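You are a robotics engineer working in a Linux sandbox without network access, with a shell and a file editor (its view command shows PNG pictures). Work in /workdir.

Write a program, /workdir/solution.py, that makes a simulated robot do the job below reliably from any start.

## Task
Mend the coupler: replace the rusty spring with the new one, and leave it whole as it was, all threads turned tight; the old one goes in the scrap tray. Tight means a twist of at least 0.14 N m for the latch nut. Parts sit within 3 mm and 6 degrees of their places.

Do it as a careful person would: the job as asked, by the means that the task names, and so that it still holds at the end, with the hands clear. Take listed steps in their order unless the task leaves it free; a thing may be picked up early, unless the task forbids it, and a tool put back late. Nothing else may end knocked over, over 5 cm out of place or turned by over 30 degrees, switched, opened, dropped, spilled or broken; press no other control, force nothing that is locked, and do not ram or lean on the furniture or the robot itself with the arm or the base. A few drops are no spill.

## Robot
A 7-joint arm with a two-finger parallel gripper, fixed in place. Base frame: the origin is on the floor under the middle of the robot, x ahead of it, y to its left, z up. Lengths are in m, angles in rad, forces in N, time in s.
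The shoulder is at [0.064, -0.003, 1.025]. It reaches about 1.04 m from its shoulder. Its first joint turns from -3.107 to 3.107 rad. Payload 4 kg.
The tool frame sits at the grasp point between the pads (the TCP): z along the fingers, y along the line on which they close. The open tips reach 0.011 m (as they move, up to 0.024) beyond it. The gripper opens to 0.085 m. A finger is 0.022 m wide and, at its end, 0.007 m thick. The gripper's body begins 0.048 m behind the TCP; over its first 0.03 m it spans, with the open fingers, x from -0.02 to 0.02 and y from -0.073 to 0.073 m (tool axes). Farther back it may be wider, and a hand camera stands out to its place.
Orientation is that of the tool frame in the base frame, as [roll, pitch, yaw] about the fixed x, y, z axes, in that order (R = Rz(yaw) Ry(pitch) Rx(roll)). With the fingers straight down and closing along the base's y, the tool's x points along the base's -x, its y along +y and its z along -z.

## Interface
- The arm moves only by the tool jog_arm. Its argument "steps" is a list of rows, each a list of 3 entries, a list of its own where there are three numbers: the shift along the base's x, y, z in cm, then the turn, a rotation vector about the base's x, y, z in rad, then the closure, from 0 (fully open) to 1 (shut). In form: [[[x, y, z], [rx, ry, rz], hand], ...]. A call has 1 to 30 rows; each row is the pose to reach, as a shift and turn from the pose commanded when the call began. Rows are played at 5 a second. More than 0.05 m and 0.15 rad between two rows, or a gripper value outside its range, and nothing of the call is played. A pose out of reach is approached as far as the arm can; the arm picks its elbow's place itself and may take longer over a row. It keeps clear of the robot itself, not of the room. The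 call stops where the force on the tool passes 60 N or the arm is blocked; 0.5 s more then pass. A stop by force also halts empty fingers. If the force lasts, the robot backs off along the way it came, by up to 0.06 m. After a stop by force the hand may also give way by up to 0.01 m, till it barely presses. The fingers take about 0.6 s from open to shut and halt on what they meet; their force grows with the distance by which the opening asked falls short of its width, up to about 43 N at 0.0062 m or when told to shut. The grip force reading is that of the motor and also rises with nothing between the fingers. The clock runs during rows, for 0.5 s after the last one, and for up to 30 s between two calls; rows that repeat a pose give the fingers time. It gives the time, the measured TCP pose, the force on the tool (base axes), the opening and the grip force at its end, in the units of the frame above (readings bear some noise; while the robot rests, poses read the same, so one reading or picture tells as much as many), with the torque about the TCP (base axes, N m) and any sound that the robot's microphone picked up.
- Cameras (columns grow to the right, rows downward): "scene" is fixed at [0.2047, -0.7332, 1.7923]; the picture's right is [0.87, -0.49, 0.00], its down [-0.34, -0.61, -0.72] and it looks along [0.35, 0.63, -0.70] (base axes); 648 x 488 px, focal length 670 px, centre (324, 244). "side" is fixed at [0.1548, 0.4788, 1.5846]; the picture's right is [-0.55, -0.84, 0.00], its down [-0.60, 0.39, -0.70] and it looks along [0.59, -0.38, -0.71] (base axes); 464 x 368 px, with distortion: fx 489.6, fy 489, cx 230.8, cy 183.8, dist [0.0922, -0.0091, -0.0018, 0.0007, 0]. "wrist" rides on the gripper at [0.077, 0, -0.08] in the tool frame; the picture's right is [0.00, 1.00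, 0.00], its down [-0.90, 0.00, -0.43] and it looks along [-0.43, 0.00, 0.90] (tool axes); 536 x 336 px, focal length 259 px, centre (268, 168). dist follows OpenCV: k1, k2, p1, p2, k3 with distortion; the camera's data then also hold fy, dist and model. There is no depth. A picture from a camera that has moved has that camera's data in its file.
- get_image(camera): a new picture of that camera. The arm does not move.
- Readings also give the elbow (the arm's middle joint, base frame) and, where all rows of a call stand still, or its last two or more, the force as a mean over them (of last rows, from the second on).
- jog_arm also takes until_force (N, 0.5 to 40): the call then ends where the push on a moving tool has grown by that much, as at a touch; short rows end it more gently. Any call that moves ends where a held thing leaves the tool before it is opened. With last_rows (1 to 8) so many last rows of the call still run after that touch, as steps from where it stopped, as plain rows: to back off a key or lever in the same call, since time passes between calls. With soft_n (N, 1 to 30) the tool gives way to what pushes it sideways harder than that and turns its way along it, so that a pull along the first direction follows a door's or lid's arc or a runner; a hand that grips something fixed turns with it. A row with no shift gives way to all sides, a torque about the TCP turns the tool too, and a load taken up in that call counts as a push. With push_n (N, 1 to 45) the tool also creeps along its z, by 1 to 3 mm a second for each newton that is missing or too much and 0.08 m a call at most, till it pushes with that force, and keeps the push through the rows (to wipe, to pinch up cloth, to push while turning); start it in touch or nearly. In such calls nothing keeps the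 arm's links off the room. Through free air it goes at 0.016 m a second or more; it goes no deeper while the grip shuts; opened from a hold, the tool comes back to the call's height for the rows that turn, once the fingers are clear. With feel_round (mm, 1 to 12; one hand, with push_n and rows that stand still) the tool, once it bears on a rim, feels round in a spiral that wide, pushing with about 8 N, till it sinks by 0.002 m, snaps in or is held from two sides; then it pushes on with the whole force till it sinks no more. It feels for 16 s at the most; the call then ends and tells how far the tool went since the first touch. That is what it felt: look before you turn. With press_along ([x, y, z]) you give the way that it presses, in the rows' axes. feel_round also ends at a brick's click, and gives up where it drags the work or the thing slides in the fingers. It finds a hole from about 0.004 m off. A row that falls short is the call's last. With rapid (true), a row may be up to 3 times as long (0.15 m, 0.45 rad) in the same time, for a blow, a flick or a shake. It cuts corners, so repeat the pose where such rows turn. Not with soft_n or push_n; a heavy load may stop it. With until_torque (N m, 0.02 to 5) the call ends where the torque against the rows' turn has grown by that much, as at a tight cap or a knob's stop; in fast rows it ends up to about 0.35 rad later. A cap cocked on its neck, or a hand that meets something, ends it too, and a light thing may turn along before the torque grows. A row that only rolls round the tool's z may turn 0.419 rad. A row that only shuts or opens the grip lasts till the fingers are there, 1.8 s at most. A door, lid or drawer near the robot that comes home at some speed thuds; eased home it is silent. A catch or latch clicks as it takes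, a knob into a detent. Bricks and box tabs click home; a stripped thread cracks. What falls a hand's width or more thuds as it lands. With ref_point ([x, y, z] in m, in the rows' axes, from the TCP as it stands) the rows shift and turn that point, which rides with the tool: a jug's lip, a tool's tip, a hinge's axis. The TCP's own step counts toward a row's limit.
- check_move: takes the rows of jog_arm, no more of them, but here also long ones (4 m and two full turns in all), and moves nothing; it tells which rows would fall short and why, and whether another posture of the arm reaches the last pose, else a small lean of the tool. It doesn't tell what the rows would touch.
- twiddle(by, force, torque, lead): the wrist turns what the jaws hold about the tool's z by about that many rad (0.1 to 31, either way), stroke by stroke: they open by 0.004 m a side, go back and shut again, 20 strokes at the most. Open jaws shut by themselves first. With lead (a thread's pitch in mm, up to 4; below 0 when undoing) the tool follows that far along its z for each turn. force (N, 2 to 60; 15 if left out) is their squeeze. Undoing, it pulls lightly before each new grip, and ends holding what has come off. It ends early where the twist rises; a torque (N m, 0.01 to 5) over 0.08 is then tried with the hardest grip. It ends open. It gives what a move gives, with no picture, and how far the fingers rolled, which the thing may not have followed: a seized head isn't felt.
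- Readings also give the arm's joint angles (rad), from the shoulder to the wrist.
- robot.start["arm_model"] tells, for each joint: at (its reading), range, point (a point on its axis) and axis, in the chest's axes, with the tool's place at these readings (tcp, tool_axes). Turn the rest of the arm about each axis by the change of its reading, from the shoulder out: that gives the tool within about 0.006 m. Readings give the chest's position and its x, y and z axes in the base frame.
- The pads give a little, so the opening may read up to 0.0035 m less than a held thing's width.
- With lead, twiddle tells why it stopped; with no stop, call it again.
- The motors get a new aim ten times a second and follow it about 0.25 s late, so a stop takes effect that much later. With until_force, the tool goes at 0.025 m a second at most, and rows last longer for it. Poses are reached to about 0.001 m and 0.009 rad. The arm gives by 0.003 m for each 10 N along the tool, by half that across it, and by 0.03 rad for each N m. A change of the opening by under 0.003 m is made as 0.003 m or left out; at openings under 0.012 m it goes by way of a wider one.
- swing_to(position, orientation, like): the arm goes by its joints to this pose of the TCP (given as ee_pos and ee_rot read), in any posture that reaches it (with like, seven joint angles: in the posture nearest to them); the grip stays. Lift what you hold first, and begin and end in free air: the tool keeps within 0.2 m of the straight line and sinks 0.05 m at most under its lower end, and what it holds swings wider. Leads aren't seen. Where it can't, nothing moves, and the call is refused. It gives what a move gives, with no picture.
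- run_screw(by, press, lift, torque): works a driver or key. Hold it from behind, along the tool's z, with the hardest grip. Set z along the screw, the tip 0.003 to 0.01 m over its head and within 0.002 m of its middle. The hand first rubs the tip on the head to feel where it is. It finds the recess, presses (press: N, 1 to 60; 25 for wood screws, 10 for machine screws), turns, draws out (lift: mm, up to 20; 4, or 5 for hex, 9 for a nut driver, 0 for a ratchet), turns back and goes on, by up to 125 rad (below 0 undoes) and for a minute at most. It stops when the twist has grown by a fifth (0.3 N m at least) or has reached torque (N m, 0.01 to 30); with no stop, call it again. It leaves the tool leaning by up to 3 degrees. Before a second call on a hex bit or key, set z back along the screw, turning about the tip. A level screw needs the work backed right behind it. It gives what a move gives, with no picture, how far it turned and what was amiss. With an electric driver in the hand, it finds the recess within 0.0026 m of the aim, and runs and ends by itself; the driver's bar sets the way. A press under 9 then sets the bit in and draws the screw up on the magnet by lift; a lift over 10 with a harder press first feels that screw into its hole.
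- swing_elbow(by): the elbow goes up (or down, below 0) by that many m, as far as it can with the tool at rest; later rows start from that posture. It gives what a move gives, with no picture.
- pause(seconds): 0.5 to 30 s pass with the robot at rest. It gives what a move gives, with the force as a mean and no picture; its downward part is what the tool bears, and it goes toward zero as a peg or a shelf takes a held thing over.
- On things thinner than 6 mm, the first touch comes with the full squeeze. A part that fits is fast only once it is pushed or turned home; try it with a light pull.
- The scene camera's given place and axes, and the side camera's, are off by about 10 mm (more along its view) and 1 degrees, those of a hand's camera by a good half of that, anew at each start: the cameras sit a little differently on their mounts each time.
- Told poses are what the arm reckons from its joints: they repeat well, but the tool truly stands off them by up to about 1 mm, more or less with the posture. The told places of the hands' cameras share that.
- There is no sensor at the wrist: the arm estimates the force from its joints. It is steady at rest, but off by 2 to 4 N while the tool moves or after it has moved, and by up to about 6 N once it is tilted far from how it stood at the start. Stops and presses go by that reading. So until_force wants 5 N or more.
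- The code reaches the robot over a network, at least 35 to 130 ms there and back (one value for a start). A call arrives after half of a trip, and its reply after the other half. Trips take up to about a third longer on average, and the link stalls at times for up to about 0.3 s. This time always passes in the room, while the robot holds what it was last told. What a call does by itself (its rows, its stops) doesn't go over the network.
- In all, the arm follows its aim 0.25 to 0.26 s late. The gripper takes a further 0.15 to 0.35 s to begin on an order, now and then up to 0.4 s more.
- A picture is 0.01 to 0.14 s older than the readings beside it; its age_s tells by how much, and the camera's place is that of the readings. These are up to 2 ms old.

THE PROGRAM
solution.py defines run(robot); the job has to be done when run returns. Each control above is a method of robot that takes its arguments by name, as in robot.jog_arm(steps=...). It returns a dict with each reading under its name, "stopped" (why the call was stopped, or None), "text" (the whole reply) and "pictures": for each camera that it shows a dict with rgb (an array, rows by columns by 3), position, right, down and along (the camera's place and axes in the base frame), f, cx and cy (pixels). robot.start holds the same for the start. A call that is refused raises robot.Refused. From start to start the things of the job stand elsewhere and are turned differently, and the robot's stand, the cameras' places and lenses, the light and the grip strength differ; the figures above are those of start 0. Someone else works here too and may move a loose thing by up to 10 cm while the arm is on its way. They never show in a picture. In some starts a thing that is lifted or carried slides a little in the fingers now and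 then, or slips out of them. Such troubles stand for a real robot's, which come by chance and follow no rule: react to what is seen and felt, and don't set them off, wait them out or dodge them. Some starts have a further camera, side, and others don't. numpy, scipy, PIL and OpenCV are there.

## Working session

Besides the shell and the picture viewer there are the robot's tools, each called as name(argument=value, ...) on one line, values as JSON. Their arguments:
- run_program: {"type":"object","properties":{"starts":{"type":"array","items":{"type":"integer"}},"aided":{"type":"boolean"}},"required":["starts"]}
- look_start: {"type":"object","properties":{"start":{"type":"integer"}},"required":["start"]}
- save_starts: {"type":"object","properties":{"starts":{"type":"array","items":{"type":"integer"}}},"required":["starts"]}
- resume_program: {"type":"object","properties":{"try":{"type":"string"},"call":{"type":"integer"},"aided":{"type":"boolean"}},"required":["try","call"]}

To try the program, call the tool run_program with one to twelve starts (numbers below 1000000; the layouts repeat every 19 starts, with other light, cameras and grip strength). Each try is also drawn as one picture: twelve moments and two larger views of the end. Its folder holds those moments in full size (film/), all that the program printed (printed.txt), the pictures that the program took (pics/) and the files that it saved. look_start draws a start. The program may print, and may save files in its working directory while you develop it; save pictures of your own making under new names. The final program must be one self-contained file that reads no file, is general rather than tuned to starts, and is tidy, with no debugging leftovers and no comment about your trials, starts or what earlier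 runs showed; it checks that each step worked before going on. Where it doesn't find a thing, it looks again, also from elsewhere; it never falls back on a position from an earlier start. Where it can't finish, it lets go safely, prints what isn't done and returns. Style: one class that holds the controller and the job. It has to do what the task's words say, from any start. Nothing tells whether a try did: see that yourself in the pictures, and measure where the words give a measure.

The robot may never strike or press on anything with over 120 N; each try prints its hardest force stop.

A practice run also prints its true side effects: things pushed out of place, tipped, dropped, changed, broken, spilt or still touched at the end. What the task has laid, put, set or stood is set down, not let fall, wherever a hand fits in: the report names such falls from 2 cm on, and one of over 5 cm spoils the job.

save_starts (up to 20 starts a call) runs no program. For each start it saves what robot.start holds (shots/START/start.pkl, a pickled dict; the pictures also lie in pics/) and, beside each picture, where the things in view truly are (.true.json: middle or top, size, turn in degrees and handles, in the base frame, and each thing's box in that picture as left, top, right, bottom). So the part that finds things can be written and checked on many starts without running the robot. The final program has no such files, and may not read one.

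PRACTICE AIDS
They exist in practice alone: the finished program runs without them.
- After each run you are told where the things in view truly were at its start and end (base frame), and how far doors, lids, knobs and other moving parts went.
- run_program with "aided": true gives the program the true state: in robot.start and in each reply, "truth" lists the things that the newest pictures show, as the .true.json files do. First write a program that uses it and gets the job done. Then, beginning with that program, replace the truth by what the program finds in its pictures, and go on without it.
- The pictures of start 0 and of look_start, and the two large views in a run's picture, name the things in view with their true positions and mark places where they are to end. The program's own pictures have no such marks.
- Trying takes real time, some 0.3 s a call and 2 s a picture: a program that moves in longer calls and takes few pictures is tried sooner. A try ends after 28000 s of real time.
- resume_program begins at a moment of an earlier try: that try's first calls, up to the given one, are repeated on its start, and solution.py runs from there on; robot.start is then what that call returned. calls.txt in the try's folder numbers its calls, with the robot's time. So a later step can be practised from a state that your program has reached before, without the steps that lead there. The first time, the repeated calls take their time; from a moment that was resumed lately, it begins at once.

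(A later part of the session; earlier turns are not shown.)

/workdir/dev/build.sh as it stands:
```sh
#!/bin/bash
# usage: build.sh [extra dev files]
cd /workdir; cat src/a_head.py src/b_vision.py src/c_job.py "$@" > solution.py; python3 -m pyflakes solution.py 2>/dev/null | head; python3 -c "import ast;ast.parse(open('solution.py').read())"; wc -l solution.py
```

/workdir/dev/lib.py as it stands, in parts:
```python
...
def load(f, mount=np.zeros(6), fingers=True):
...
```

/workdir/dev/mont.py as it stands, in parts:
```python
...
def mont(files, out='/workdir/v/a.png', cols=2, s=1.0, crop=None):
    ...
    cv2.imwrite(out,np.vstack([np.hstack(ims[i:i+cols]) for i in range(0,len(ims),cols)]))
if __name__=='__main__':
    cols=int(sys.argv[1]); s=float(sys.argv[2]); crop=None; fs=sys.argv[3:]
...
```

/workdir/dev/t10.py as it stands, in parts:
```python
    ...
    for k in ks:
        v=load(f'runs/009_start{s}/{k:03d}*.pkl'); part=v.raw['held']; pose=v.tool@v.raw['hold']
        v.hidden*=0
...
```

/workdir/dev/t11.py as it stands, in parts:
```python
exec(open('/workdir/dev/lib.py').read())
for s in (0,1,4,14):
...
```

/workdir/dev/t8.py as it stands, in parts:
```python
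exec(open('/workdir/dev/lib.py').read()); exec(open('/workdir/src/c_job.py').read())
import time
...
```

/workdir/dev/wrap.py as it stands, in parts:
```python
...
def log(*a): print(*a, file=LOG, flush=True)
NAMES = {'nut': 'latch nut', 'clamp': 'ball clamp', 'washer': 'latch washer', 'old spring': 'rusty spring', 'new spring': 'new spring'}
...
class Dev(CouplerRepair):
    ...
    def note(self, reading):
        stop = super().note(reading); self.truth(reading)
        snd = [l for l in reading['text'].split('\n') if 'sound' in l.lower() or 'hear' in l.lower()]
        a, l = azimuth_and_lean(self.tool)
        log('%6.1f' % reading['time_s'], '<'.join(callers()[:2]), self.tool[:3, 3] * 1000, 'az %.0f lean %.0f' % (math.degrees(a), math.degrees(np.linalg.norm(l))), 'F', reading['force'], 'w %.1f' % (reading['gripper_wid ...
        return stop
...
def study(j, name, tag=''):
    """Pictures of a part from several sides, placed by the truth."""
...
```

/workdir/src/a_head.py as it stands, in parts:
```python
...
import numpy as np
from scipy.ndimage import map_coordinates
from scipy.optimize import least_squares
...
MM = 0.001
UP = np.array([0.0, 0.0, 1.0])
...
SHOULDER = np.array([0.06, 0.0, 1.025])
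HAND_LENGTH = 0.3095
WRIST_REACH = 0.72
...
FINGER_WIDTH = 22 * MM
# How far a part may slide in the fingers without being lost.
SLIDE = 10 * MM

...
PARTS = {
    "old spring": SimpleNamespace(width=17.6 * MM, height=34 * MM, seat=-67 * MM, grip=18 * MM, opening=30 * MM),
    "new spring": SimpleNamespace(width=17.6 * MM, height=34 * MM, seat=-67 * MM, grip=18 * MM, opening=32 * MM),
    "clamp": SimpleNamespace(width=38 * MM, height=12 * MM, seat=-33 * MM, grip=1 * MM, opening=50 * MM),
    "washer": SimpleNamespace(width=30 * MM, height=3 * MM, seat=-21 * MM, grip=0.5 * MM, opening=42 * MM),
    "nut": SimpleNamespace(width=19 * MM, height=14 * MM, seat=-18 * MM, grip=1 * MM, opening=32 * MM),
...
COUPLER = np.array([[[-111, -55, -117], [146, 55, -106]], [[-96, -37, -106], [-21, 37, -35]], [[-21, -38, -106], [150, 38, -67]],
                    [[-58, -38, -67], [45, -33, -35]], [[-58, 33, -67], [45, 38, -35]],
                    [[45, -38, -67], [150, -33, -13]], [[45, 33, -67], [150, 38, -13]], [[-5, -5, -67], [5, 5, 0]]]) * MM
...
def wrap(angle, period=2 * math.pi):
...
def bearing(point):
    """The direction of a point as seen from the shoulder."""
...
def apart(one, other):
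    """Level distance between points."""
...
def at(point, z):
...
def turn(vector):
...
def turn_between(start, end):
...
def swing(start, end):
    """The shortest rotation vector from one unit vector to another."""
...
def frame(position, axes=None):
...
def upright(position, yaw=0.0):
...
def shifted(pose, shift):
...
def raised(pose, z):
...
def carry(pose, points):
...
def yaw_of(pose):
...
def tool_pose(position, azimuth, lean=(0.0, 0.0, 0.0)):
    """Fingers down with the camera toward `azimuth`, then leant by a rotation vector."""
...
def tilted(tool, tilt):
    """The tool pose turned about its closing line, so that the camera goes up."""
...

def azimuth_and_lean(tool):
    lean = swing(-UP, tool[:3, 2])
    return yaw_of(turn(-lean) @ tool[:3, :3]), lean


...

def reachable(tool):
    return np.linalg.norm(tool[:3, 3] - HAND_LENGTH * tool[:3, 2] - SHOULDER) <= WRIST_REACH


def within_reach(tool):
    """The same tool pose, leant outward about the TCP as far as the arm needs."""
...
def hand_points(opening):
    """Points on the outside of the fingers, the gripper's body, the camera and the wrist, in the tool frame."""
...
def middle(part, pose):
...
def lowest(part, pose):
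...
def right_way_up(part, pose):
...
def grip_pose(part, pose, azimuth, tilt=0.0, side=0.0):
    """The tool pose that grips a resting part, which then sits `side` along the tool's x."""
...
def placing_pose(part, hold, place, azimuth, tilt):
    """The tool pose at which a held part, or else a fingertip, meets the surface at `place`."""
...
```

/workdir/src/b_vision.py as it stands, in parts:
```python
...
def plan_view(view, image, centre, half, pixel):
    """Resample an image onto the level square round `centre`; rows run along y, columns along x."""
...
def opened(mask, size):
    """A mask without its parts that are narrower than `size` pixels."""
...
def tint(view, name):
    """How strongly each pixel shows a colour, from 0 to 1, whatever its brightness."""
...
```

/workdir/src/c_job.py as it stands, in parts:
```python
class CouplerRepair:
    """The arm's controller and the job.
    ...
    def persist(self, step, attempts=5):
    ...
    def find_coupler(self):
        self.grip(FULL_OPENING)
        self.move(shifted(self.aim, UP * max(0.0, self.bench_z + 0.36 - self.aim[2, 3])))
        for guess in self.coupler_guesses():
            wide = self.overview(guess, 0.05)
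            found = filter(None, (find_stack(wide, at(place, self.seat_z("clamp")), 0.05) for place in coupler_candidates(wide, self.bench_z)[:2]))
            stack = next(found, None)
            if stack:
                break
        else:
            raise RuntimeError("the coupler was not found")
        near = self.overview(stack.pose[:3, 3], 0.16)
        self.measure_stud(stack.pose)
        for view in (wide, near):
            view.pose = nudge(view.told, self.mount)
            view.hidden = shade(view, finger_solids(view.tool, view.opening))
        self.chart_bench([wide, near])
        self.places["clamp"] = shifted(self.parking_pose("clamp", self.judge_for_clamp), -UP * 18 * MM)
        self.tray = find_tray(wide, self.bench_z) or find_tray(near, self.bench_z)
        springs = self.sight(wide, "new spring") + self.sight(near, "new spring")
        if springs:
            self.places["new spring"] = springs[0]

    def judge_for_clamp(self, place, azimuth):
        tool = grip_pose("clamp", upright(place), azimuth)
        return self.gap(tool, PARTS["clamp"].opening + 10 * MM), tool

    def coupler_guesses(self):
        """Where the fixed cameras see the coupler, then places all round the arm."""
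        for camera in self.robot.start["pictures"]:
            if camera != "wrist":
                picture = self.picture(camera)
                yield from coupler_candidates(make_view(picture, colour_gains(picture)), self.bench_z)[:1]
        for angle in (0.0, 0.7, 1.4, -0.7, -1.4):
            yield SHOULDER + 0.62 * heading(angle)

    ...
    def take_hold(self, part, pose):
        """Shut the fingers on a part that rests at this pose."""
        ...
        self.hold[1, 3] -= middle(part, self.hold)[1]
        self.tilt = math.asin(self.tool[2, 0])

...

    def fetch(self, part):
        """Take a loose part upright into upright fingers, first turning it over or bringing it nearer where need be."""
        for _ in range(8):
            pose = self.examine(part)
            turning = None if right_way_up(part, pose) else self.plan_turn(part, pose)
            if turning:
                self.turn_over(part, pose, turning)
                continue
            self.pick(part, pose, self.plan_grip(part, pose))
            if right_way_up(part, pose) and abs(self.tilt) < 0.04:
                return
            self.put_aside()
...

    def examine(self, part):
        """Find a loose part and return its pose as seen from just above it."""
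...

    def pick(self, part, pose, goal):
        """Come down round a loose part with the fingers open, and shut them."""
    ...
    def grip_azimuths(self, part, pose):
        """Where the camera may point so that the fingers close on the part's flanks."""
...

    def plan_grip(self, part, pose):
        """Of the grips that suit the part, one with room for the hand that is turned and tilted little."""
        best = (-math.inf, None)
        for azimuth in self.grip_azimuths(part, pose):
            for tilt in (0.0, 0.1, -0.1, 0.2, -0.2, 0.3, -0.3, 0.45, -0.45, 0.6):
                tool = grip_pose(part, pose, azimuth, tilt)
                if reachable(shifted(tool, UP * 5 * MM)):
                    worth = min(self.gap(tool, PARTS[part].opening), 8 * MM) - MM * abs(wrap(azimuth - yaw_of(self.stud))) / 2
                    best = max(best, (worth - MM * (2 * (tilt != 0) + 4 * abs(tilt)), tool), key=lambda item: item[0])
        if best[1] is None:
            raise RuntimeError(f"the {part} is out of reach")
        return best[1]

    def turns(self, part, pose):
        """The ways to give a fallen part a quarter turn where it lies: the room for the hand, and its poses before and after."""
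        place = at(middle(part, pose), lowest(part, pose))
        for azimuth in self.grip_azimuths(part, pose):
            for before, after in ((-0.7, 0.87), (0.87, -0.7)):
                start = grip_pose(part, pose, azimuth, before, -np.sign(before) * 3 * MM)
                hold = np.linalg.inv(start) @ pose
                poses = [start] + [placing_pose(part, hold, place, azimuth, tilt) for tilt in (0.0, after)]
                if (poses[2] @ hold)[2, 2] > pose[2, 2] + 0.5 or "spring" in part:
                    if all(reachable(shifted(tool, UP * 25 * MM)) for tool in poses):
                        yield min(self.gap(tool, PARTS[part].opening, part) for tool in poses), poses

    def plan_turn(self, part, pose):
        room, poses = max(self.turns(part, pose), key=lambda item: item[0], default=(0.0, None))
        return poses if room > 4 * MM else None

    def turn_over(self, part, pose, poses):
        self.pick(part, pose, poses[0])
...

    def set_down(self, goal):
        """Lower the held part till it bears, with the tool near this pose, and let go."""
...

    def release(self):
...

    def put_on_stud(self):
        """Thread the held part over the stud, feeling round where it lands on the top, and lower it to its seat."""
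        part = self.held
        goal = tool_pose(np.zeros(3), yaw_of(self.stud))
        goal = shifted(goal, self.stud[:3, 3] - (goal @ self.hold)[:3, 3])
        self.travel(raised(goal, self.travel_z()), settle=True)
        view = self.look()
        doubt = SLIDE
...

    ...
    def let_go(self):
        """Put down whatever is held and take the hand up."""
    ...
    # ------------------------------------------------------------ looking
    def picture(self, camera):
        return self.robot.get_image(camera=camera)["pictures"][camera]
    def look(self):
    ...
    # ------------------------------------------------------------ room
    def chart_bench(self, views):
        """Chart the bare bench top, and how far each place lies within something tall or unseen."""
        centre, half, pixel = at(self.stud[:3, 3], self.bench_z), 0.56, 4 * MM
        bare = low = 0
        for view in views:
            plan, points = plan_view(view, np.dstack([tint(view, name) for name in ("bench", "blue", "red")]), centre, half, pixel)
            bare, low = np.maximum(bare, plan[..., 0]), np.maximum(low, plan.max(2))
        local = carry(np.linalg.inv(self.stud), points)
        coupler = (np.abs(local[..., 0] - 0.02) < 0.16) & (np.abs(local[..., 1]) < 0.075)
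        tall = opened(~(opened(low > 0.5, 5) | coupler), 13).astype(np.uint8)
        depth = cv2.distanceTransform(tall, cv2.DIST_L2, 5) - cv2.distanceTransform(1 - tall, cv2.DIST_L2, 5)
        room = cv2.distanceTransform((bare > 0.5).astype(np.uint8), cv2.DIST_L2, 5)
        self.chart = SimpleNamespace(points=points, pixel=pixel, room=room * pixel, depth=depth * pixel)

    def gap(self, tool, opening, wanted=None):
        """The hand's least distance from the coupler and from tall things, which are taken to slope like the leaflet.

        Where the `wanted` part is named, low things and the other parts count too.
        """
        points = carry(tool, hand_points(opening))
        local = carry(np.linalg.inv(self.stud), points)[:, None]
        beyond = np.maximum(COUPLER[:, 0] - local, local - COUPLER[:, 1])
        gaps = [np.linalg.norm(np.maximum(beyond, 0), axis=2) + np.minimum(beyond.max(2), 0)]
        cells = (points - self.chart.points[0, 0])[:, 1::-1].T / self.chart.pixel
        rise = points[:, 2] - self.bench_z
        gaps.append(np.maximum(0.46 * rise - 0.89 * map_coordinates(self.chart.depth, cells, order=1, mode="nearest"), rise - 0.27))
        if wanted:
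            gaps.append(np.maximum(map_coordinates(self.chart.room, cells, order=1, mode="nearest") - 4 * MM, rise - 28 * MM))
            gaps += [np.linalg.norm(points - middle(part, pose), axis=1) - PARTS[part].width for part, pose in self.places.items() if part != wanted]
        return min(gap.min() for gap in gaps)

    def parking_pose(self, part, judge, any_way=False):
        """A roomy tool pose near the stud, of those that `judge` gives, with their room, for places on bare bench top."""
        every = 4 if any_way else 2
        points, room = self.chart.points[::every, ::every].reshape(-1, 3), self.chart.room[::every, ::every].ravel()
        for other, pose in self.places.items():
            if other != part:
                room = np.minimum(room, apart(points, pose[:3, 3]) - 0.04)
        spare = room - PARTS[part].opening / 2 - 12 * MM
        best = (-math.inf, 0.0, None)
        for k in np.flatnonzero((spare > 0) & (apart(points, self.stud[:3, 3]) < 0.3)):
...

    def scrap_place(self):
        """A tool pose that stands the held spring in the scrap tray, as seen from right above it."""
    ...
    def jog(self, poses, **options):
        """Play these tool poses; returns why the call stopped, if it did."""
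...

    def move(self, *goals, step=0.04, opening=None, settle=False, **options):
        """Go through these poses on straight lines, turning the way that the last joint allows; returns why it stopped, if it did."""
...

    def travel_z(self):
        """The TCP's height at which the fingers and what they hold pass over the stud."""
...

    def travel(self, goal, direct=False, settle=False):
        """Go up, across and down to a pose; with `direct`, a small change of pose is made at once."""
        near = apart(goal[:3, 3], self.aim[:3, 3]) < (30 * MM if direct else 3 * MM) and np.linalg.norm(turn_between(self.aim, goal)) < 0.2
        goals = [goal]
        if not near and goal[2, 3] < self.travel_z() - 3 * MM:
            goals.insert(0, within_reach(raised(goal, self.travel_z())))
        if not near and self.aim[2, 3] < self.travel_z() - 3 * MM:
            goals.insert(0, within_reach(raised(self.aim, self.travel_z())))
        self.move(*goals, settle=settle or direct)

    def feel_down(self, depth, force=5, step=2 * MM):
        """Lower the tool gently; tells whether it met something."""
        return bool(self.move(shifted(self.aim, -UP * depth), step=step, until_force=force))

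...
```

```bash
cd /workdir && cp -r src src1 && python3 - <<'EOF'
import re
a = open('src/a_head.py').read()
a = a.replace('''# How far a part may slide in the fingers without being lost.
''', '''# How far the hand may tilt about its closing line near the bench, with its camera down and up.
LEAST_TILT, MOST_TILT = -0.62, 1.0
# How far a part may slide in the fingers without being lost.
''')
a = a.replace('''def azimuth_and_lean(tool):''', '''def tilt_of(tool):
    return math.asin(tool[2, 0])


def azimuth_and_lean(tool):''')
a = a.replace('''def reachable(tool):
    return np.linalg.norm(tool[:3, 3] - HAND_LENGTH * tool[:3, 2] - SHOULDER) <= WRIST_REACH
''', '''def wrist_of(tool):
    return tool[:3, 3] - HAND_LENGTH * tool[:3, 2]


def reachable(tool, shifts=0.0):
    return np.linalg.norm(wrist_of(tool) + shifts - SHOULDER, axis=-1) <= WRIST_REACH
''')
a += '''

def righting_tilt(part, hold, tilt):
    """The tilt that gives a part, gripped at `tilt`, a quarter turn toward upright; `tilt` itself where none does."""
    turned = float(np.clip(tilt - math.copysign(math.pi / 2, tilt), LEAST_TILT, MOST_TILT))
    before, after = ((tilted(tool_pose(np.zeros(3), 0.0), angle) @ hold)[2, 2] for angle in (tilt, turned))
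    gain = after - before if part == "nut" else abs(after) - abs(before)
    return turned if abs(turned - tilt) > 1.39 and gain > 0.5 else tilt


def turning_grips(part, pose, azimuths):
    """The grips, with the camera toward one of these azimuths, from which a fallen part can be turned toward upright."""
    grips = [grip_pose(part, pose, azimuth, tilt, -math.copysign(3 * MM, tilt)) for azimuth in azimuths for tilt in (-0.57, -0.42, 0.8, 0.95)]
    return [tool for tool in grips if righting_tilt(part, np.linalg.inv(tool) @ pose, tilt_of(tool)) != tilt_of(tool)]
'''
open('src/a_head.py', 'w').write(a)

c = open('src/c_job.py').read()
def swap(start, end, new):
    global c
    i = c.index(start); k = c.index(end, i)
    c = c[:i] + new + c[k:]
c = c.replace('''self.places["clamp"] = shifted(self.parking_pose("clamp", self.judge_for_clamp), -UP * 18 * MM)
''', '''clamp = upright(np.zeros(3), yaw_of(self.stud))
        tool = grip_pose("clamp", clamp, yaw_of(self.stud))
        self.places["clamp"] = self.parking_pose("clamp", [(tool, [])]) @ np.linalg.inv(tool) @ clamp
''')
swap('    def judge_for_clamp', '    def coupler_guesses', '')
c = c.replace('self.tilt = math.asin(self.tool[2, 0])', 'self.tilt = tilt_of(self.tool)')
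swap('    def fetch(self', '    def examine', '''    def fetch(self, part):
        """Take a loose part so that it can go on the stud, first turning it over or bringing it nearer where need be."""
        for _ in range(6):
            pose = self.examine(part)
            self.pick(part, pose, self.plan_grip(part, pose))
            if right_way_up(part, pose) and self.stud_pose() is not None:
                return
            self.put_aside()
        raise RuntimeError(f"the {part} could not be stood upright")

''')
swap('    def plan_grip', '    def set_down', '''    def plan_grip(self, part, pose):
        """Of the grips that suit the part, one with room for the hand: one that turns a fallen part, or else the straightest."""
        def room(tool):
            return min(self.gap(tool, PARTS[part].opening), 8 * MM) if reachable(tool, UP * 5 * MM) else -math.inf

        def worth(tool):
            twist = abs(wrap(azimuth_and_lean(tool)[0] - yaw_of(self.stud)))
            return room(tool) - MM * (twist / 2 + 2 * (abs(tilt_of(tool)) > 0.01) + 4 * abs(tilt_of(tool)))

        azimuths = self.grip_azimuths(part, pose)
        grips = [tool for tool in turning_grips(part, pose, azimuths) if room(tool) > 5 * MM and self.gap(tool, PARTS[part].opening, part) > 0]
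        tilts = (0.0, 0.1, -0.1, 0.2, -0.2, 0.3, -0.3, 0.45, -0.45, 0.6)
        best = max(grips or [grip_pose(part, pose, azimuth, tilt) for azimuth in azimuths for tilt in tilts], key=worth)
        if room(best) < -3 * MM:
            raise RuntimeError(f"the {part} is out of reach")
        return best

    def put_aside(self):
        """Put the held part on bare bench top: turned toward upright if the grip allows, and with room for any further turn."""
        part, hold = self.held, self.hold
        tilt = righting_tilt(part, hold, self.tilt)
        fallen = not right_way_up(part, tilted(tool_pose(np.zeros(3), 0.0), tilt) @ hold)
        options = []
        for azimuth in yaw_of(self.stud) + (np.arange(16) * math.pi / 8 if fallen or abs(tilt) > 0.15 else np.zeros(1)):
            tool = placing_pose(part, hold, np.zeros(3), azimuth, tilt)
            regrips = turning_grips(part, tool @ hold, (azimuth, azimuth + math.pi)) if fallen else []
            options.append((tool, regrips))
        self.set_down(self.parking_pose(part, options))

''')
swap('''        goal = tool_pose(np.zeros(3), yaw_of(self.stud))
        goal = shifted(goal, self.stud''', '        self.travel(raised(goal, self.travel_z()), settle=True)\n        view', '''        goal = self.stud_pose()
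''')
c = c.replace('''    def put_on_stud(self):''', '''    def stud_pose(self):
        """The tool pose that stands the held part on top of the stud, or None where the grip does not allow that."""
        tool = tilted(tool_pose(np.zeros(3), yaw_of(self.stud)), self.tilt)
        tool = shifted(tool, self.stud[:3, 3] - (tool @ self.hold)[:3, 3])
        if abs(self.tilt) < 0.04:
            return tool
        seated = shifted(tool, UP * PARTS[self.held].seat)
        fits = self.held == "new spring" and abs(self.tilt) < 0.32 and reachable(seated) and self.gap(seated, PARTS[self.held].opening) > 2 * MM
        return tool if fits else None

    def put_on_stud(self):''')
swap('    def chart_bench', '    def scrap_place', '''    def chart_bench(self, views):
        """Chart the bare bench top, and how far each place lies within something tall."""
        centre, half, pixel = at(self.stud[:3, 3], self.bench_z), 0.6, 4 * MM
        seen = 0
        for view in views:
            plan, points = plan_view(view, np.dstack([tint(view, name) for name in ("bench", "blue", "red")] + [view.hidden == 0]), centre, half, pixel)
            seen = np.maximum(seen, plan)
        local = carry(np.linalg.inv(self.stud), points)
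        coupler = (np.abs(local[..., 0] - 0.02) < 0.16) & (np.abs(local[..., 1]) < 0.075)
        low = opened(seen[..., :3].max(2) > 0.5, 5) | coupler
        nearest_seen = distance_transform_edt(~opened(seen[..., 3] > 0.99, 5), return_indices=True)[1]
        tall = opened(~low, 13)[tuple(nearest_seen)]
        depth = distance_transform_edt(tall) - distance_transform_edt(~tall)
        self.chart = SimpleNamespace(points=points, pixel=pixel, room=distance_transform_edt(seen[..., 0] > 0.5) * pixel, depth=depth * pixel)

    def gap(self, tool, opening, wanted=None, shifts=(0.0, 0.0, 0.0)):
        """The hand's least distance from the coupler and from tall things, which are taken to slope like the leaflet.

        Where the `wanted` part is named, low things and the other parts count too. With rows of
        `shifts` there is one distance for each shift of the tool.
        """
        shifts = np.asarray(shifts)[..., None, :]
        wrist = wrist_of(tool) + shifts
        forearm = wrist + np.array([[0.15], [0.3], [0.45]]) * (SHOULDER + 0.25 * UP - wrist) - 0.07 * UP
        points = np.concatenate([carry(tool, hand_points(opening)) + shifts, forearm], -2)
        local = carry(np.linalg.inv(self.stud), points)
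        gaps = []
        for low, high in COUPLER:
            beyond = np.maximum(low - local, local - high)
            gaps.append(np.linalg.norm(np.maximum(beyond, 0), axis=-1) + np.minimum(beyond.max(-1), 0))
        cells = np.moveaxis(points - self.chart.points[0, 0], -1, 0)[1::-1] / self.chart.pixel
        rise = points[..., 2] - self.bench_z
        gaps.append(np.maximum(0.46 * rise - 0.89 * map_coordinates(self.chart.depth, cells, order=1, mode="nearest"), rise - 0.27))
        if wanted:
            gaps.append(np.maximum(map_coordinates(self.chart.room, cells, order=1, mode="nearest") - 4 * MM, rise - 28 * MM))
            gaps += [np.linalg.norm(points - middle(part, pose), axis=-1) - PARTS[part].width for part, pose in self.places.items() if part != wanted]
        return np.min([gap.min(-1) for gap in gaps], 0)

    def parking_pose(self, part, options):
        """A roomy tool pose on bare bench top near the stud.

        Each option is a tool pose for a part at the origin, and the grips of which one has to have room there later.
        """
        every = 2 if len(options) == 1 else 5
        points, room = self.chart.points[::every, ::every].reshape(-1, 3), self.chart.room[::every, ::every].ravel()
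        for other, pose in self.places.items():
            if other != part:
                room = np.minimum(room, apart(points, pose[:3, 3]) - 0.04)
        spare, away = room - PARTS[part].opening / 2 - 12 * MM, apart(points, self.stud[:3, 3])
        free = (spare > 0) & (away < 0.32)
        points, merit = points[free], 0.4 * np.minimum(spare[free], 15 * MM) - 0.04 * away[free]
        merit -= 6 * MM * ~reachable(tool_pose(UP * 0.16, 0.0), points)

        def gaps(tool):
            near = reachable(tool, points + UP * 5 * MM)
            found = np.full(len(points), -1.0)
            found[near] = self.gap(tool, PARTS[part].opening + 10 * MM, part, points[near])
            return found

        best = (-math.inf, None)
        for tool, regrips in options:
            gap = np.minimum(gaps(tool), np.max([gaps(regrip) for regrip in regrips], 0) if regrips else math.inf)
            worth = np.minimum(gap, 15 * MM) + merit - MM * abs(wrap(azimuth_and_lean(tool)[0] - yaw_of(self.stud))) / 2
            for k in np.flatnonzero(gap > MM):
                best = max(best, (worth[k], shifted(tool, points[k])), key=lambda item: item[0])
        if best[1] is None:
            raise RuntimeError(f"there is no room to put the {part} down")
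        return best[1]

''')
swap('    def move(self', '    def travel_z', '''    def path(self, goals, step):
        """Poses on straight lines through these goals, turning the way that the last joint allows."""
        poses, start = [], self.aim
        roll = self.reading["joint angles"][6]
        for goal in goals:
            (azimuth, lean), (azimuth_to, lean_to) = azimuth_and_lean(start), azimuth_and_lean(goal)
            shift, spin = goal[:3, 3] - start[:3, 3], wrap(azimuth_to - azimuth)
            roll -= wrap(bearing(wrist_of(goal)) - bearing(wrist_of(start)))
            if abs(roll + spin) > 2.9 and abs(spin) > 0.3:
                spin = wrap(roll + spin) - roll
            roll += spin
            count = max(1, math.ceil(max(np.linalg.norm(shift) / step, (abs(spin) + np.linalg.norm(lean_to - lean)) / 0.14)))
            poses += [tool_pose(start[:3, 3] + shift * k, azimuth + spin * k, lean + (lean_to - lean) * k) for k in np.arange(1, count + 1) / count]
            poses += [goal] * (goal is not goals[-1])
            start = goal
        return poses

    def move(self, *goals, step=0.04, settle=False, **options):
        """Go through these poses; returns why it stopped, if it did."""
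        poses = self.path(goals, step) + [goals[-1]] * settle
        for first in range(0, len(poses), 22):
            stop = self.jog(poses[first:first + 22], **options)
            if stop and options:
                return stop
            if stop or np.linalg.norm(self.tool[:3, 3] - poses[first:first + 22][-1][:3, 3]) > 15 * MM:
                raise InterruptedError(f"the arm was held up ({stop or 'out of reach'})")
        return ""

''')
swap('    def travel(self', '    def feel_down', '''    def travel(self, goal, direct=False, settle=False):
        """Go up as far as the hand needs, across and down to a pose; with `direct`, a small change of pose is made at once."""
        goals = []
        if apart(goal[:3, 3], self.aim[:3, 3]) > (30 * MM if direct else 3 * MM) or np.linalg.norm(turn_between(self.aim, goal)) > 0.2:
            for z in self.travel_z() + np.arange(8) * 0.03:
                ends = [within_reach(raised(end, max(z, end[2, 3]))) for end in (self.aim, goal)]
                across = self.path(ends, 0.03)[len(self.path(ends[:1], 0.03)):]
                if min(self.gap(pose, self.opening) for pose in across) > 6 * MM:
                    break
            goals = [high for high, end in zip(ends, (self.aim, goal)) if high[2, 3] > end[2, 3] + 3 * MM]
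        self.move(*goals, goal, settle=settle or direct)

''')
open('src/c_job.py', 'w').write(c)
a = open('src/a_head.py').read().replace('from scipy.ndimage import map_coordinates', 'from scipy.ndimage import distance_transform_edt, map_coordinates')
open('src/a_head.py', 'w').write(a)
EOF
cat > dev/t12.py <<'EOF'
exec(open('/workdir/dev/lib.py').read()); exec(open('/workdir/src/c_job.py').read())
import time
def offline(s):
    j=CouplerRepair.__new__(CouplerRepair); j.__dict__.update(pickle.load(open(f'runs/{s}/state.pk','rb')))
    V=[load(f, j.mount) for f in sorted(glob.glob(f'runs/{s}/00*_overview.pkl'))[:2]]
    j.chart_bench(V); j.places.pop('clamp', None); return j
if __name__=='__main__':
  ims=[]
  for s in (38,39,42,44):
    j=offline(f'009_start{s}')
    ims.append(np.dstack([(j.chart.depth>0)*200,(j.chart.room>0)*160,0*j.chart.room]).astype(np.uint8))
    def sd(goal): j.goal=goal
    j.set_down=sd
    sp=j.places['new spring']; t0=time.time(); g=j.plan_grip('new spring',sp); j.held='new spring'; j.hold=np.linalg.inv(g)@sp; j.tilt=tilt_of(g)
    print(s,'grip az %.0f tilt %.2f gap %.0f'%(np.degrees(wrap(azimuth_and_lean(g)[0]-yaw_of(j.stud))),tilt_of(g),j.gap(g,.032)*1000), j.stud_pose() is not None, '%.1fs'%(time.time()-t0))
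    for part,rot,z in (('new spring',math.pi/2,.0088),('nut',math.pi/2,.0095),('nut',math.pi,.014)):
        pose=frame(at(sp[:3,3],.744+z),turn([0,rot,0])); j.places.pop('new spring',None)
        for k in range(5):
            t0=time.time(); j.held=part; g=j.plan_grip(part,pose); j.hold=np.linalg.inv(g)@pose; j.tilt=tilt_of(g)
            if right_way_up(part,pose) and j.stud_pose() is not None: break
            try: j.put_aside()
            except RuntimeError as e: print(e); break
            pose=j.goal@j.hold
            print('  ',part,'pick tilt %.2f -> %.2f'%(j.tilt,tilt_of(j.goal)),carry(np.linalg.inv(j.stud),middle(part,pose))*1000,'az %.0f up %.2f'%(np.degrees(wrap(azimuth_and_lean(j.goal)[0]-yaw_of(j.stud))),pose[2,2]),'%.1fs'%(time.time()-t0))
            z=pose[:3,2]; zz=np.sign(z[2])*UP if abs(z[2])>.7 else at(z,0)/np.linalg.norm(z[:2]); pose=frame(pose[:3,3],turn(swing(z,zz))@pose[:3,:3]); pose=shifted(pose,UP*(j.bench_z-lowest(part,pose)))
        print('  --')
  mont(ims,cols=4)
EOF
python3 dev/t12.py
```

```text
38 grip az -30 tilt -0.20 gap 26 True 0.1s
   new spring pick tilt -0.30 -> -0.30 [  23.34  -97.24 -108.2 ] az -68 up 0.00 13.0s
   new spring pick tilt -0.42 -> 1.00 [ 23.34 -97.24 -98.87] az 45 up -0.99 1.2s
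  --
   nut pick tilt -0.30 -> -0.30 [ -10.89 -126.02 -106.03] az 0 up 0.00 7.0s
   nut pick tilt 0.80 -> -0.62 [   3.89 -101.91 -103.92] az -45 up 0.99 1.5s
  --
   nut pick tilt -0.20 -> -0.20 [  23.34  -97.24 -110.  ] az -68 up -1.00 12.9s
   nut pick tilt -0.42 -> 1.00 [  56.79 -150.91 -103.6 ] az 0 up -0.15 7.1s
   nut pick tilt -0.42 -> 1.00 [  23.34  -97.24 -101.33] az 45 up 0.99 1.3s
  --
39 grip az 0 tilt 0.00 gap 48 True 0.2s
   new spring pick tilt 0.00 -> 0.00 [ 161.33   99.86 -108.2 ] az 45 up 0.00 7.1s
   new spring pick tilt -0.42 -> 1.00 [  15.35 -169.01  -98.87] az -23 up 0.99 0.8s
  --
   nut pick tilt 0.00 -> 0.00 [ 161.33   99.86 -106.03] az 45 up 0.00 3.9s
   nut pick tilt -0.42 -> 1.00 [  30.72 -181.81 -101.25] az -23 up 0.99 0.8s
   nut pick tilt 0.20 -> 0.20 [  61.46  104.99 -110.  ] az 90 up 1.00 0.7s
  --
   nut pick tilt 0.00 -> 0.00 [ 161.33   99.86 -110.  ] az 45 up -1.00 7.3s
   nut pick tilt -0.42 -> 1.00 [ 243.28  135.7  -103.6 ] az -158 up -0.15 4.1s
   nut pick tilt 0.80 -> -0.62 [ 161.33   99.86 -103.98] az 22 up 0.99 0.9s
  --
42 grip az 0 tilt -0.10 gap 34 True 0.1s
   new spring pick tilt -0.10 -> -0.10 [ -77.34  118.4  -108.2 ] az 0 up 0.00 5.3s
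   new spring pick tilt -0.42 -> 1.00 [  10.4  -145.23  -98.87] az -180 up -0.99 0.7s
   new spring pick tilt -0.20 -> -0.20 [ -57.76  114.3  -100.  ] az 0 up -1.00 0.6s
  --
   nut pick tilt -0.10 -> -0.10 [ -77.34  118.4  -106.03] az 0 up 0.00 2.8s
   nut pick tilt -0.42 -> 1.00 [  10.4  -145.23 -101.25] az -180 up 0.99 0.6s
   nut pick tilt -0.30 -> -0.30 [ -77.34  118.4  -110.  ] az -180 up 1.00 0.6s
  --
   nut pick tilt 0.00 -> 0.00 [ -77.34  118.4  -110.  ] az 0 up -1.00 5.4s
there is no room to put the nut down
  --
44 grip az 0 tilt 0.00 gap 51 True 0.1s
   new spring pick tilt 0.00 -> 0.00 [ -47.41 -118.96 -108.2 ] az 0 up 0.00 5.5s
   new spring pick tilt -0.42 -> 1.00 [  52.42 -172.2   -98.87] az -23 up 0.99 0.6s
  --
   nut pick tilt 0.00 -> 0.00 [ -66.54 -124.79 -106.03] az 0 up 0.00 3.1s
   nut pick tilt -0.42 -> 1.00 [  58.25 -191.33 -101.25] az -23 up 0.99 0.6s
   nut pick tilt 0.20 -> 0.20 [  15.82 -120.62 -110.  ] az 0 up 1.00 0.6s
  --
   nut pick tilt 0.00 -> 0.00 [ -47.41 -118.96 -110.  ] az 0 up -1.00 6.0s
   nut pick tilt -0.42 -> 1.00 [ 263.7  163.9 -103.6] az -158 up -0.15 3.2s
   nut pick tilt -0.42 -> 1.00 [  58.25 -191.33 -101.42] az -23 up 0.99 0.6s
   nut pick tilt 0.20 -> 0.20 [  15.82 -120.62 -110.  ] az 0 up 1.00 0.6s
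  --
```

```bash
cd /workdir && python3 - <<'EOF'
c = open('src/c_job.py').read()
c = c.replace('''            gaps.append(np.maximum(map_coordinates(self.chart.room, cells, order=1, mode="nearest") - 4 * MM, rise - 28 * MM))
''', '''            beside = np.maximum(map_coordinates(self.chart.room, cells, order=1, mode="nearest") - 4 * MM, rise - 28 * MM)
            gaps.append(np.where(apart(points, tool[:3, 3] + shifts) < 45 * MM, 1.0, beside))
''')
open('src/c_job.py', 'w').write(c)
w = open('dev/wrap.py').read()
w = w.replace('''reading.get('fingers rolled', ''), stop[:50], *snd)''', '''reading.get('fingers rolled', ''), stop[:50], *snd, *self.in_tool(reading))''')
w = w.replace('''    def picture(self, camera):''', '''    def in_tool(self, rep):
        t = self.held and {x['name']: x for x in rep.get('truth') or []}.get(NAMES[self.held])
        return ['IN', carry(np.linalg.inv(self.tool), t['centre']) * 1000, t['tilt']] if t else []
    def picture(self, camera):''')
w = w.replace("'q3 %.2f q7 %.2f' % (reading['joint angles'][2], reading['joint angles'][6])", "'q %.1f %.1f %.1f %.1f' % tuple(reading['joint angles'][k] for k in (2, 4, 5, 6))")
open('dev/wrap.py', 'w').write(w)
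EOF
cat > dev/x2.py <<'EOF'
@guarded
def run(robot):
    j = Dev(robot); j.persist(j.find_coupler); P = 'new spring'
    rng = np.random.default_rng(int(abs(j.stud[0, 3]) * 1e6))
    def cycle():
        j.fetch(P); j.travel(raised(j.stud_pose(), j.travel_z()), settle=True); j.look(); j.put_aside()
    def drop():
        j.fetch(P)
        a = j.stud[:3, 3] + (carry(j.stud, [rng.uniform(-.2, .1), 0, 0]) - j.stud[:3, 3])
        k = np.flatnonzero(((j.chart.room > 0.025) & (apart(j.chart.points, j.stud[:3, 3]) < 0.15) & (j.chart.depth < -0.04)).ravel())
        p = j.chart.points.reshape(-1, 3)[rng.choice(k)]
        j.travel(within_reach(tool_pose(at(p, j.travel_z()), yaw_of(j.stud), [0.05, 0.05, 0]))); log('DROP'); j.release(); j.jog([j.aim] * 8)
        log('   truth', j.T[P], carry(np.linalg.inv(j.stud), j.T[P]['centre']) * 1000)
    try:
        for k in range(5): j.persist(cycle)
        j.persist(drop); j.persist(cycle)
        print('ok', j.T[P]['tilt'])
    except RuntimeError as e:
        log('GAVE UP', e); print('gave up', e); j.let_go(); study(j, P)
EOF
dev/build.sh dev/wrap.py dev/x2.py
```

```text
1272 solution.py
```

run_program(starts=[38,44,58,59,60,62,65,68], aided=true)

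```text
start 38: the program ran to its end; ended at 201 s after 143 calls; force stops 0; side effects: none; picture: runs/011_start38/film.png
truly, at the start (base frame, m): ball coupler middle [0.675, 0.102, 0.798], turned -104.0 degrees; new spring middle [0.755, 0.335, 0.761], turned -93.0 degrees; ball clamp middle [0.682, 0.131, 0.83], turned -104.0 degrees; latch washer middle [0.68, 0.122, 0.837], turned -104.0 degrees; latch nut middle [0.68, 0.122, 0.846], turned -104.0 degrees; rusty spring middle [0.68, 0.122, 0.807], turned -104.0 degrees; scrap top [0.696, -0.165, 0.744], turned -88.0 degrees
truly, at the end (base frame, m): ball coupler middle [0.675, 0.102, 0.798], turned -104.0 degrees; new spring middle [0.538, 0.221, 0.749], turned -157.0 degrees; ball clamp middle [0.682, 0.131, 0.83], turned -104.0 degrees; latch washer middle [0.68, 0.122, 0.837], turned -104.0 degrees; latch nut middle [0.68, 0.122, 0.846], turned -104.0 degrees; rusty spring middle [0.68, 0.122, 0.807], turned -104.0 degrees; scrap top [0.696, -0.165, 0.744], turned -88.0 degrees; latch parts tray middle [0.711, 0.358, 0.746], turned -93.0 degrees; leg eye middle [0.42, -0.03, 0.752], turned -95.0 degrees; blue bullet plug middle [0.727, 0.484, 0.746], turned 90.0 degrees; blue bullet plug middle [0.727, 0.516, 0.746], turned 90.0 degrees; yellow bullet plug middle [0.727, 0.539, 0.746], turned 90.0 degrees; yellow bullet plug middle [0.727, 0.571, 0.746], turned 90.0 degrees; coupler leaflet middle [0.954, 0.1, 0.873], turned -89.0 degrees; scrap tray middle [0.696, -0.165, 0.754], turned -88.0 degrees; white bullet plug middle [0.727, 0.594, 0.746], turned 90.0 degrees
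gave up the new spring was not found

start 44: the program ran to its end; ended at 169 s after 140 calls; force stops 0; side effects: none; picture: runs/011_start44/film.png
truly, at the start (base frame, m): ball coupler middle [0.63, -0.086, 0.798], turned 73.0 degrees; new spring middle [0.597, -0.325, 0.761], turned 86.0 degrees; ball clamp middle [0.622, -0.114, 0.83], turned 73.0 degrees; latch washer middle [0.624, -0.105, 0.837], turned 73.0 degrees; latch nut middle [0.624, -0.105, 0.846], turned 73.0 degrees; rusty spring middle [0.624, -0.105, 0.807], turned 73.0 degrees; scrap top [0.675, 0.173, 0.744], turned 92.0 degrees; coupler leaflet middle [0.401, -0.075, 0.873], turned 89.0 degrees
truly, at the end (base frame, m): ball coupler middle [0.63, -0.086, 0.798], turned 73.0 degrees; new spring middle [0.729, -0.023, 0.749], turned 179.0 degrees; ball clamp middle [0.622, -0.114, 0.83], turned 73.0 degrees; latch washer middle [0.624, -0.105, 0.837], turned 73.0 degrees; latch nut middle [0.624, -0.105, 0.846], turned 73.0 degrees; rusty spring middle [0.624, -0.105, 0.807], turned 73.0 degrees; scrap top [0.675, 0.173, 0.744], turned 92.0 degrees; scrap tray middle [0.675, 0.173, 0.754], turned 92.0 degrees; leg eye middle [0.93, 0.03, 0.752], turned 85.0 degrees; coupler leaflet middle [0.401, -0.075, 0.873], turned 89.0 degrees; latch parts tray middle [0.641, -0.348, 0.746], turned 86.0 degrees; brown bullet plug middle [0.623, 0.299, 0.746], turned -90.0 degrees; brown bullet plug middle [0.623, 0.331, 0.746], turned -90.0 degrees; green bullet plug middle [0.623, 0.354, 0.746], turned -90.0 degrees; brown test lead middle [0.496, 0.315, 0.742]; green bullet plug middle [0.623, 0.386, 0.746], turned -90.0 degrees
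Trying again, since the new spring slipped out of the fingers.
gave up the new spring was not found

start 58: the program ran to its end; ended at 289 s after 202 calls; force stops 0; side effects: none; picture: runs/011_start58/film.png
truly, at the start (base frame, m): ball coupler middle [0.463, -0.444, 0.798], turned 40.0 degrees; new spring middle [0.258, -0.568, 0.761], turned 43.0 degrees; ball clamp middle [0.44, -0.463, 0.83], turned 40.0 degrees; latch washer middle [0.448, -0.457, 0.837], turned 40.0 degrees; latch nut middle [0.448, -0.457, 0.846], turned 40.0 degrees; rusty spring middle [0.448, -0.457, 0.807], turned 40.0 degrees; scrap top [0.674, -0.282, 0.744], turned 53.0 degrees; coupler leaflet middle [0.275, -0.281, 0.873], turned 47.0 degrees
truly, at the end (base frame, m): ball coupler middle [0.463, -0.444, 0.798], turned 40.0 degrees; new spring middle [0.684, -0.633, 0.749], turned -2.0 degrees; ball clamp middle [0.44, -0.463, 0.83], turned 40.0 degrees; latch washer middle [0.448, -0.457, 0.837], turned 40.0 degrees; latch nut middle [0.448, -0.457, 0.846], turned 40.0 degrees; rusty spring middle [0.448, -0.457, 0.807], turned 40.0 degrees; scrap top [0.674, -0.282, 0.744], turned 53.0 degrees; leg eye middle [0.75, -0.566, 0.752], turned 40.0 degrees; scrap tray middle [0.674, -0.282, 0.754], turned 53.0 degrees; latch parts tray middle [0.274, -0.614, 0.746], turned 43.0 degrees
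Trying again, since the new spring could not be pinned down.
Trying again, since the new spring slipped out of the fingers.
gave up the new spring is out of reach

start 59: the program ran to its end; ended at 152 s after 128 calls; force stops 0; side effects: none; picture: runs/011_start59/film.png
truly, at the start (base frame, m): ball coupler middle [0.644, 0.268, 0.798], turned 82.0 degrees; new spring middle [0.595, 0.006, 0.761], turned 98.0 degrees; ball clamp middle [0.64, 0.238, 0.83], turned 82.0 degrees; latch washer middle [0.642, 0.248, 0.837], turned 82.0 degrees; latch nut middle [0.642, 0.248, 0.846], turned 82.0 degrees; rusty spring middle [0.642, 0.248, 0.807], turned 82.0 degrees; scrap top [0.659, 0.529, 0.744], turned 80.0 degrees; coupler leaflet middle [0.386, 0.254, 0.873], turned 90.0 degrees; latch parts tray middle [0.642, -0.008, 0.746], turned 98.0 degrees
truly, at the end (base frame, m): ball coupler middle [0.644, 0.268, 0.798], turned 82.0 degrees; new spring middle [0.723, 0.247, 0.749], turned 11.0 degrees; ball clamp middle [0.64, 0.238, 0.83], turned 82.0 degrees; latch washer middle [0.642, 0.248, 0.837], turned 82.0 degrees; latch nut middle [0.642, 0.248, 0.846], turned 82.0 degrees; rusty spring middle [0.642, 0.248, 0.807], turned 82.0 degrees; scrap top [0.659, 0.529, 0.744], turned 80.0 degrees; leg eye middle [0.93, 0.38, 0.752], turned 85.0 degrees; latch parts tray middle [0.642, -0.008, 0.746], turned 98.0 degrees; scrap tray middle [0.659, 0.529, 0.754], turned 80.0 degrees; coupler leaflet middle [0.386, 0.254, 0.873], turned 90.0 degrees; blue bullet plug middle [0.623, -0.134, 0.746], turned -90.0 degrees; brown bullet plug middle [0.623, 0.649, 0.746], turned -90.0 degrees
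gave up the new spring was not found

start 60: the program ran to its end; ended at 157 s after 125 calls; force stops 0; side effects: none; picture: runs/011_start60/film.png
truly, at the start (base frame, m): ball coupler middle [0.451, 0.527, 0.798], turned 140.0 degrees; new spring middle [0.598, 0.324, 0.761], turned 140.0 degrees; ball clamp middle [0.474, 0.508, 0.83], turned 140.0 degrees; latch washer middle [0.466, 0.514, 0.837], turned 140.0 degrees; latch nut middle [0.466, 0.514, 0.846], turned 140.0 degrees; rusty spring middle [0.466, 0.514, 0.807], turned 140.0 degrees; scrap top [0.258, 0.724, 0.744], turned 134.0 degrees; coupler leaflet middle [0.306, 0.353, 0.873], turned 134.0 degrees; blue test lead middle [0.633, 0.139, 0.742]
truly, at the end (base frame, m): ball coupler middle [0.451, 0.527, 0.798], turned 140.0 degrees; new spring middle [0.329, 0.518, 0.749], turned -135.0 degrees; ball clamp middle [0.474, 0.508, 0.83], turned 140.0 degrees; latch washer middle [0.466, 0.514, 0.837], turned 140.0 degrees; latch nut middle [0.466, 0.514, 0.846], turned 140.0 degrees; rusty spring middle [0.466, 0.514, 0.807], turned 140.0 degrees; scrap top [0.258, 0.724, 0.744], turned 134.0 degrees; coupler leaflet middle [0.306, 0.353, 0.873], turned 134.0 degrees; scrap tray middle [0.258, 0.724, 0.754], turned 134.0 degrees; brown bullet plug middle [0.158, 0.793, 0.746], turned -45.0 degrees; brown test lead middle [0.057, 0.715, 0.742]; brown bullet plug middle [0.135, 0.816, 0.746], turned -45.0 degrees; latch parts tray middle [0.642, 0.346, 0.746], turned 140.0 degrees; green bullet plug middle [0.119, 0.832, 0.746], turned -45.0 degrees; leg eye middle [0.566, 0.821, 0.752], turned 130.0 degrees; green test lead middle [0.018, 0.754, 0.742]
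gave up the new spring is out of reach

start 62: the program ran to its end; ended at 455 s after 325 calls; force stops 0; side effects: none; picture: runs/011_start62/film.png
truly, at the start (base frame, m): ball coupler middle [0.59, 0.41, 0.798], turned 139.0 degrees; new spring middle [0.703, 0.211, 0.761], turned 132.0 degrees; ball clamp middle [0.613, 0.391, 0.83], turned 139.0 degrees; latch washer middle [0.605, 0.397, 0.837], turned 139.0 degrees; latch nut middle [0.605, 0.397, 0.846], turned 139.0 degrees; rusty spring middle [0.605, 0.397, 0.807], turned 139.0 degrees; scrap top [0.401, 0.584, 0.744], turned 141.0 degrees; coupler leaflet middle [0.439, 0.196, 0.873], turned 135.0 degrees
truly, at the end (base frame, m): ball coupler middle [0.59, 0.41, 0.798], turned 139.0 degrees; new spring middle [0.776, 0.488, 0.749], turned 97.0 degrees; ball clamp middle [0.613, 0.391, 0.83], turned 139.0 degrees; latch washer middle [0.605, 0.397, 0.837], turned 139.0 degrees; latch nut middle [0.605, 0.397, 0.846], turned 139.0 degrees; rusty spring middle [0.605, 0.397, 0.807], turned 139.0 degrees; scrap top [0.401, 0.584, 0.744], turned 141.0 degrees; leg eye middle [0.707, 0.679, 0.752], turned 130.0 degrees; latch parts tray middle [0.75, 0.226, 0.746], turned 132.0 degrees; scrap tray middle [0.401, 0.584, 0.754], turned 141.0 degrees; blue bullet plug middle [0.853, 0.098, 0.746], turned -45.0 degrees; coupler leaflet middle [0.439, 0.196, 0.873], turned 135.0 degrees; blue bullet plug middle [0.876, 0.076, 0.746], turned -45.0 degrees
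Trying again, since the new spring could not be pinned down.
Trying again, since the new spring could not be pinned down.
Trying again, since the new spring could not be pinned down.
Trying again, since the new spring could not be pinned down.
Trying again, since the new spring could not be pinned down.
gave up the new spring could not be pinned down

start 65: the program ran to its end; ended at 188 s after 140 calls; force stops 0; side effects: none; picture: runs/011_start65/film.png
truly, at the start (base frame, m): ball coupler middle [0.708, -0.048, 0.798], turned 95.0 degrees; new spring middle [0.645, -0.276, 0.761], turned 90.0 degrees; ball clamp middle [0.711, -0.077, 0.83], turned 95.0 degrees; latch washer middle [0.71, -0.068, 0.837], turned 95.0 degrees; latch nut middle [0.71, -0.068, 0.846], turned 95.0 degrees; rusty spring middle [0.71, -0.068, 0.807], turned 95.0 degrees; scrap top [0.664, 0.227, 0.744], turned 77.0 degrees; coupler leaflet middle [0.455, -0.035, 0.873], turned 90.0 degrees
truly, at the end (base frame, m): ball coupler middle [0.708, -0.048, 0.798], turned 95.0 degrees; new spring middle [0.583, 0.013, 0.749], turned -48.0 degrees; ball clamp middle [0.711, -0.077, 0.83], turned 95.0 degrees; latch washer middle [0.71, -0.068, 0.837], turned 95.0 degrees; latch nut middle [0.71, -0.068, 0.846], turned 95.0 degrees; rusty spring middle [0.71, -0.068, 0.807], turned 95.0 degrees; scrap top [0.664, 0.227, 0.744], turned 77.0 degrees; coupler leaflet middle [0.455, -0.035, 0.873], turned 90.0 degrees; scrap tray middle [0.664, 0.227, 0.754], turned 77.0 degrees; latch parts tray middle [0.69, -0.297, 0.746], turned 90.0 degrees; brown bullet plug middle [0.673, 0.349, 0.746], turned -90.0 degrees; brown test lead middle [0.546, 0.365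, 0.742]; brown bullet plug middle [0.673, 0.381, 0.746], turned -90.0 degrees; green bullet plug middle [0.673, 0.404, 0.746], turned -90.0 degrees; leg eye middle [0.98, 0.08, 0.752], turned 85.0 degrees; green test lead middle [0.546, 0.42, 0.742]
gave up the new spring was not found

start 68: the program ran to its end; ended at 163 s after 128 calls; force stops 0; side effects: none; picture: runs/011_start68/film.png
truly, at the start (base frame, m): ball coupler middle [0.659, -0.038, 0.798], turned 74.0 degrees; new spring middle [0.585, -0.283, 0.761], turned 98.0 degrees; ball clamp middle [0.651, -0.067, 0.83], turned 74.0 degrees; latch washer middle [0.654, -0.058, 0.837], turned 74.0 degrees; latch nut middle [0.654, -0.058, 0.846], turned 74.0 degrees; rusty spring middle [0.654, -0.058, 0.807], turned 74.0 degrees; scrap top [0.677, 0.222, 0.744], turned 99.0 degrees; brown test lead middle [0.496, 0.365, 0.742]; green test lead middle [0.496, 0.42, 0.742]; brown bullet plug middle [0.623, 0.349, 0.746], turned -90.0 degrees; brown bullet plug middle [0.623, 0.381, 0.746], turned -90.0 degrees; green bullet plug middle [0.623, 0.404, 0.746], turned -90.0 degrees; green bullet plug middle [0.623, 0.436, 0.746], turned -90.0 degrees; scrap tray middle [0.677, 0.222, 0.754], turned 99.0 degrees; coupler leaflet middle [0.391, -0.051, 0.873], turned 88.0 degrees
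truly, at the end (base frame, m): ball coupler middle [0.659, -0.038, 0.798], turned 74.0 degrees; new spring middle [0.5, 0.051, 0.749], turned -3.0 degrees; ball clamp middle [0.651, -0.067, 0.83], turned 74.0 degrees; latch washer middle [0.654, -0.058, 0.837], turned 74.0 degrees; latch nut middle [0.654, -0.058, 0.846], turned 74.0 degrees; rusty spring middle [0.654, -0.058, 0.807], turned 74.0 degrees; scrap top [0.677, 0.222, 0.744], turned 99.0 degrees; coupler leaflet middle [0.391, -0.051, 0.873], turned 88.0 degrees; scrap tray middle [0.677, 0.222, 0.754], turned 99.0 degrees; brown test lead middle [0.496, 0.365, 0.742]; brown bullet plug middle [0.623, 0.349, 0.746], turned -90.0 degrees; brown bullet plug middle [0.623, 0.381, 0.746], turned -90.0 degrees; green test lead middle [0.496, 0.42, 0.742]; green bullet plug middle [0.623, 0.404, 0.746], turned -90.0 degrees; latch parts tray middle [0.632, -0.297, 0.746], turned 98.0 degrees; green bullet plug middle [0.623, 0.436, 0.746], turned -90.0 degrees
gave up the new spring was not found
```

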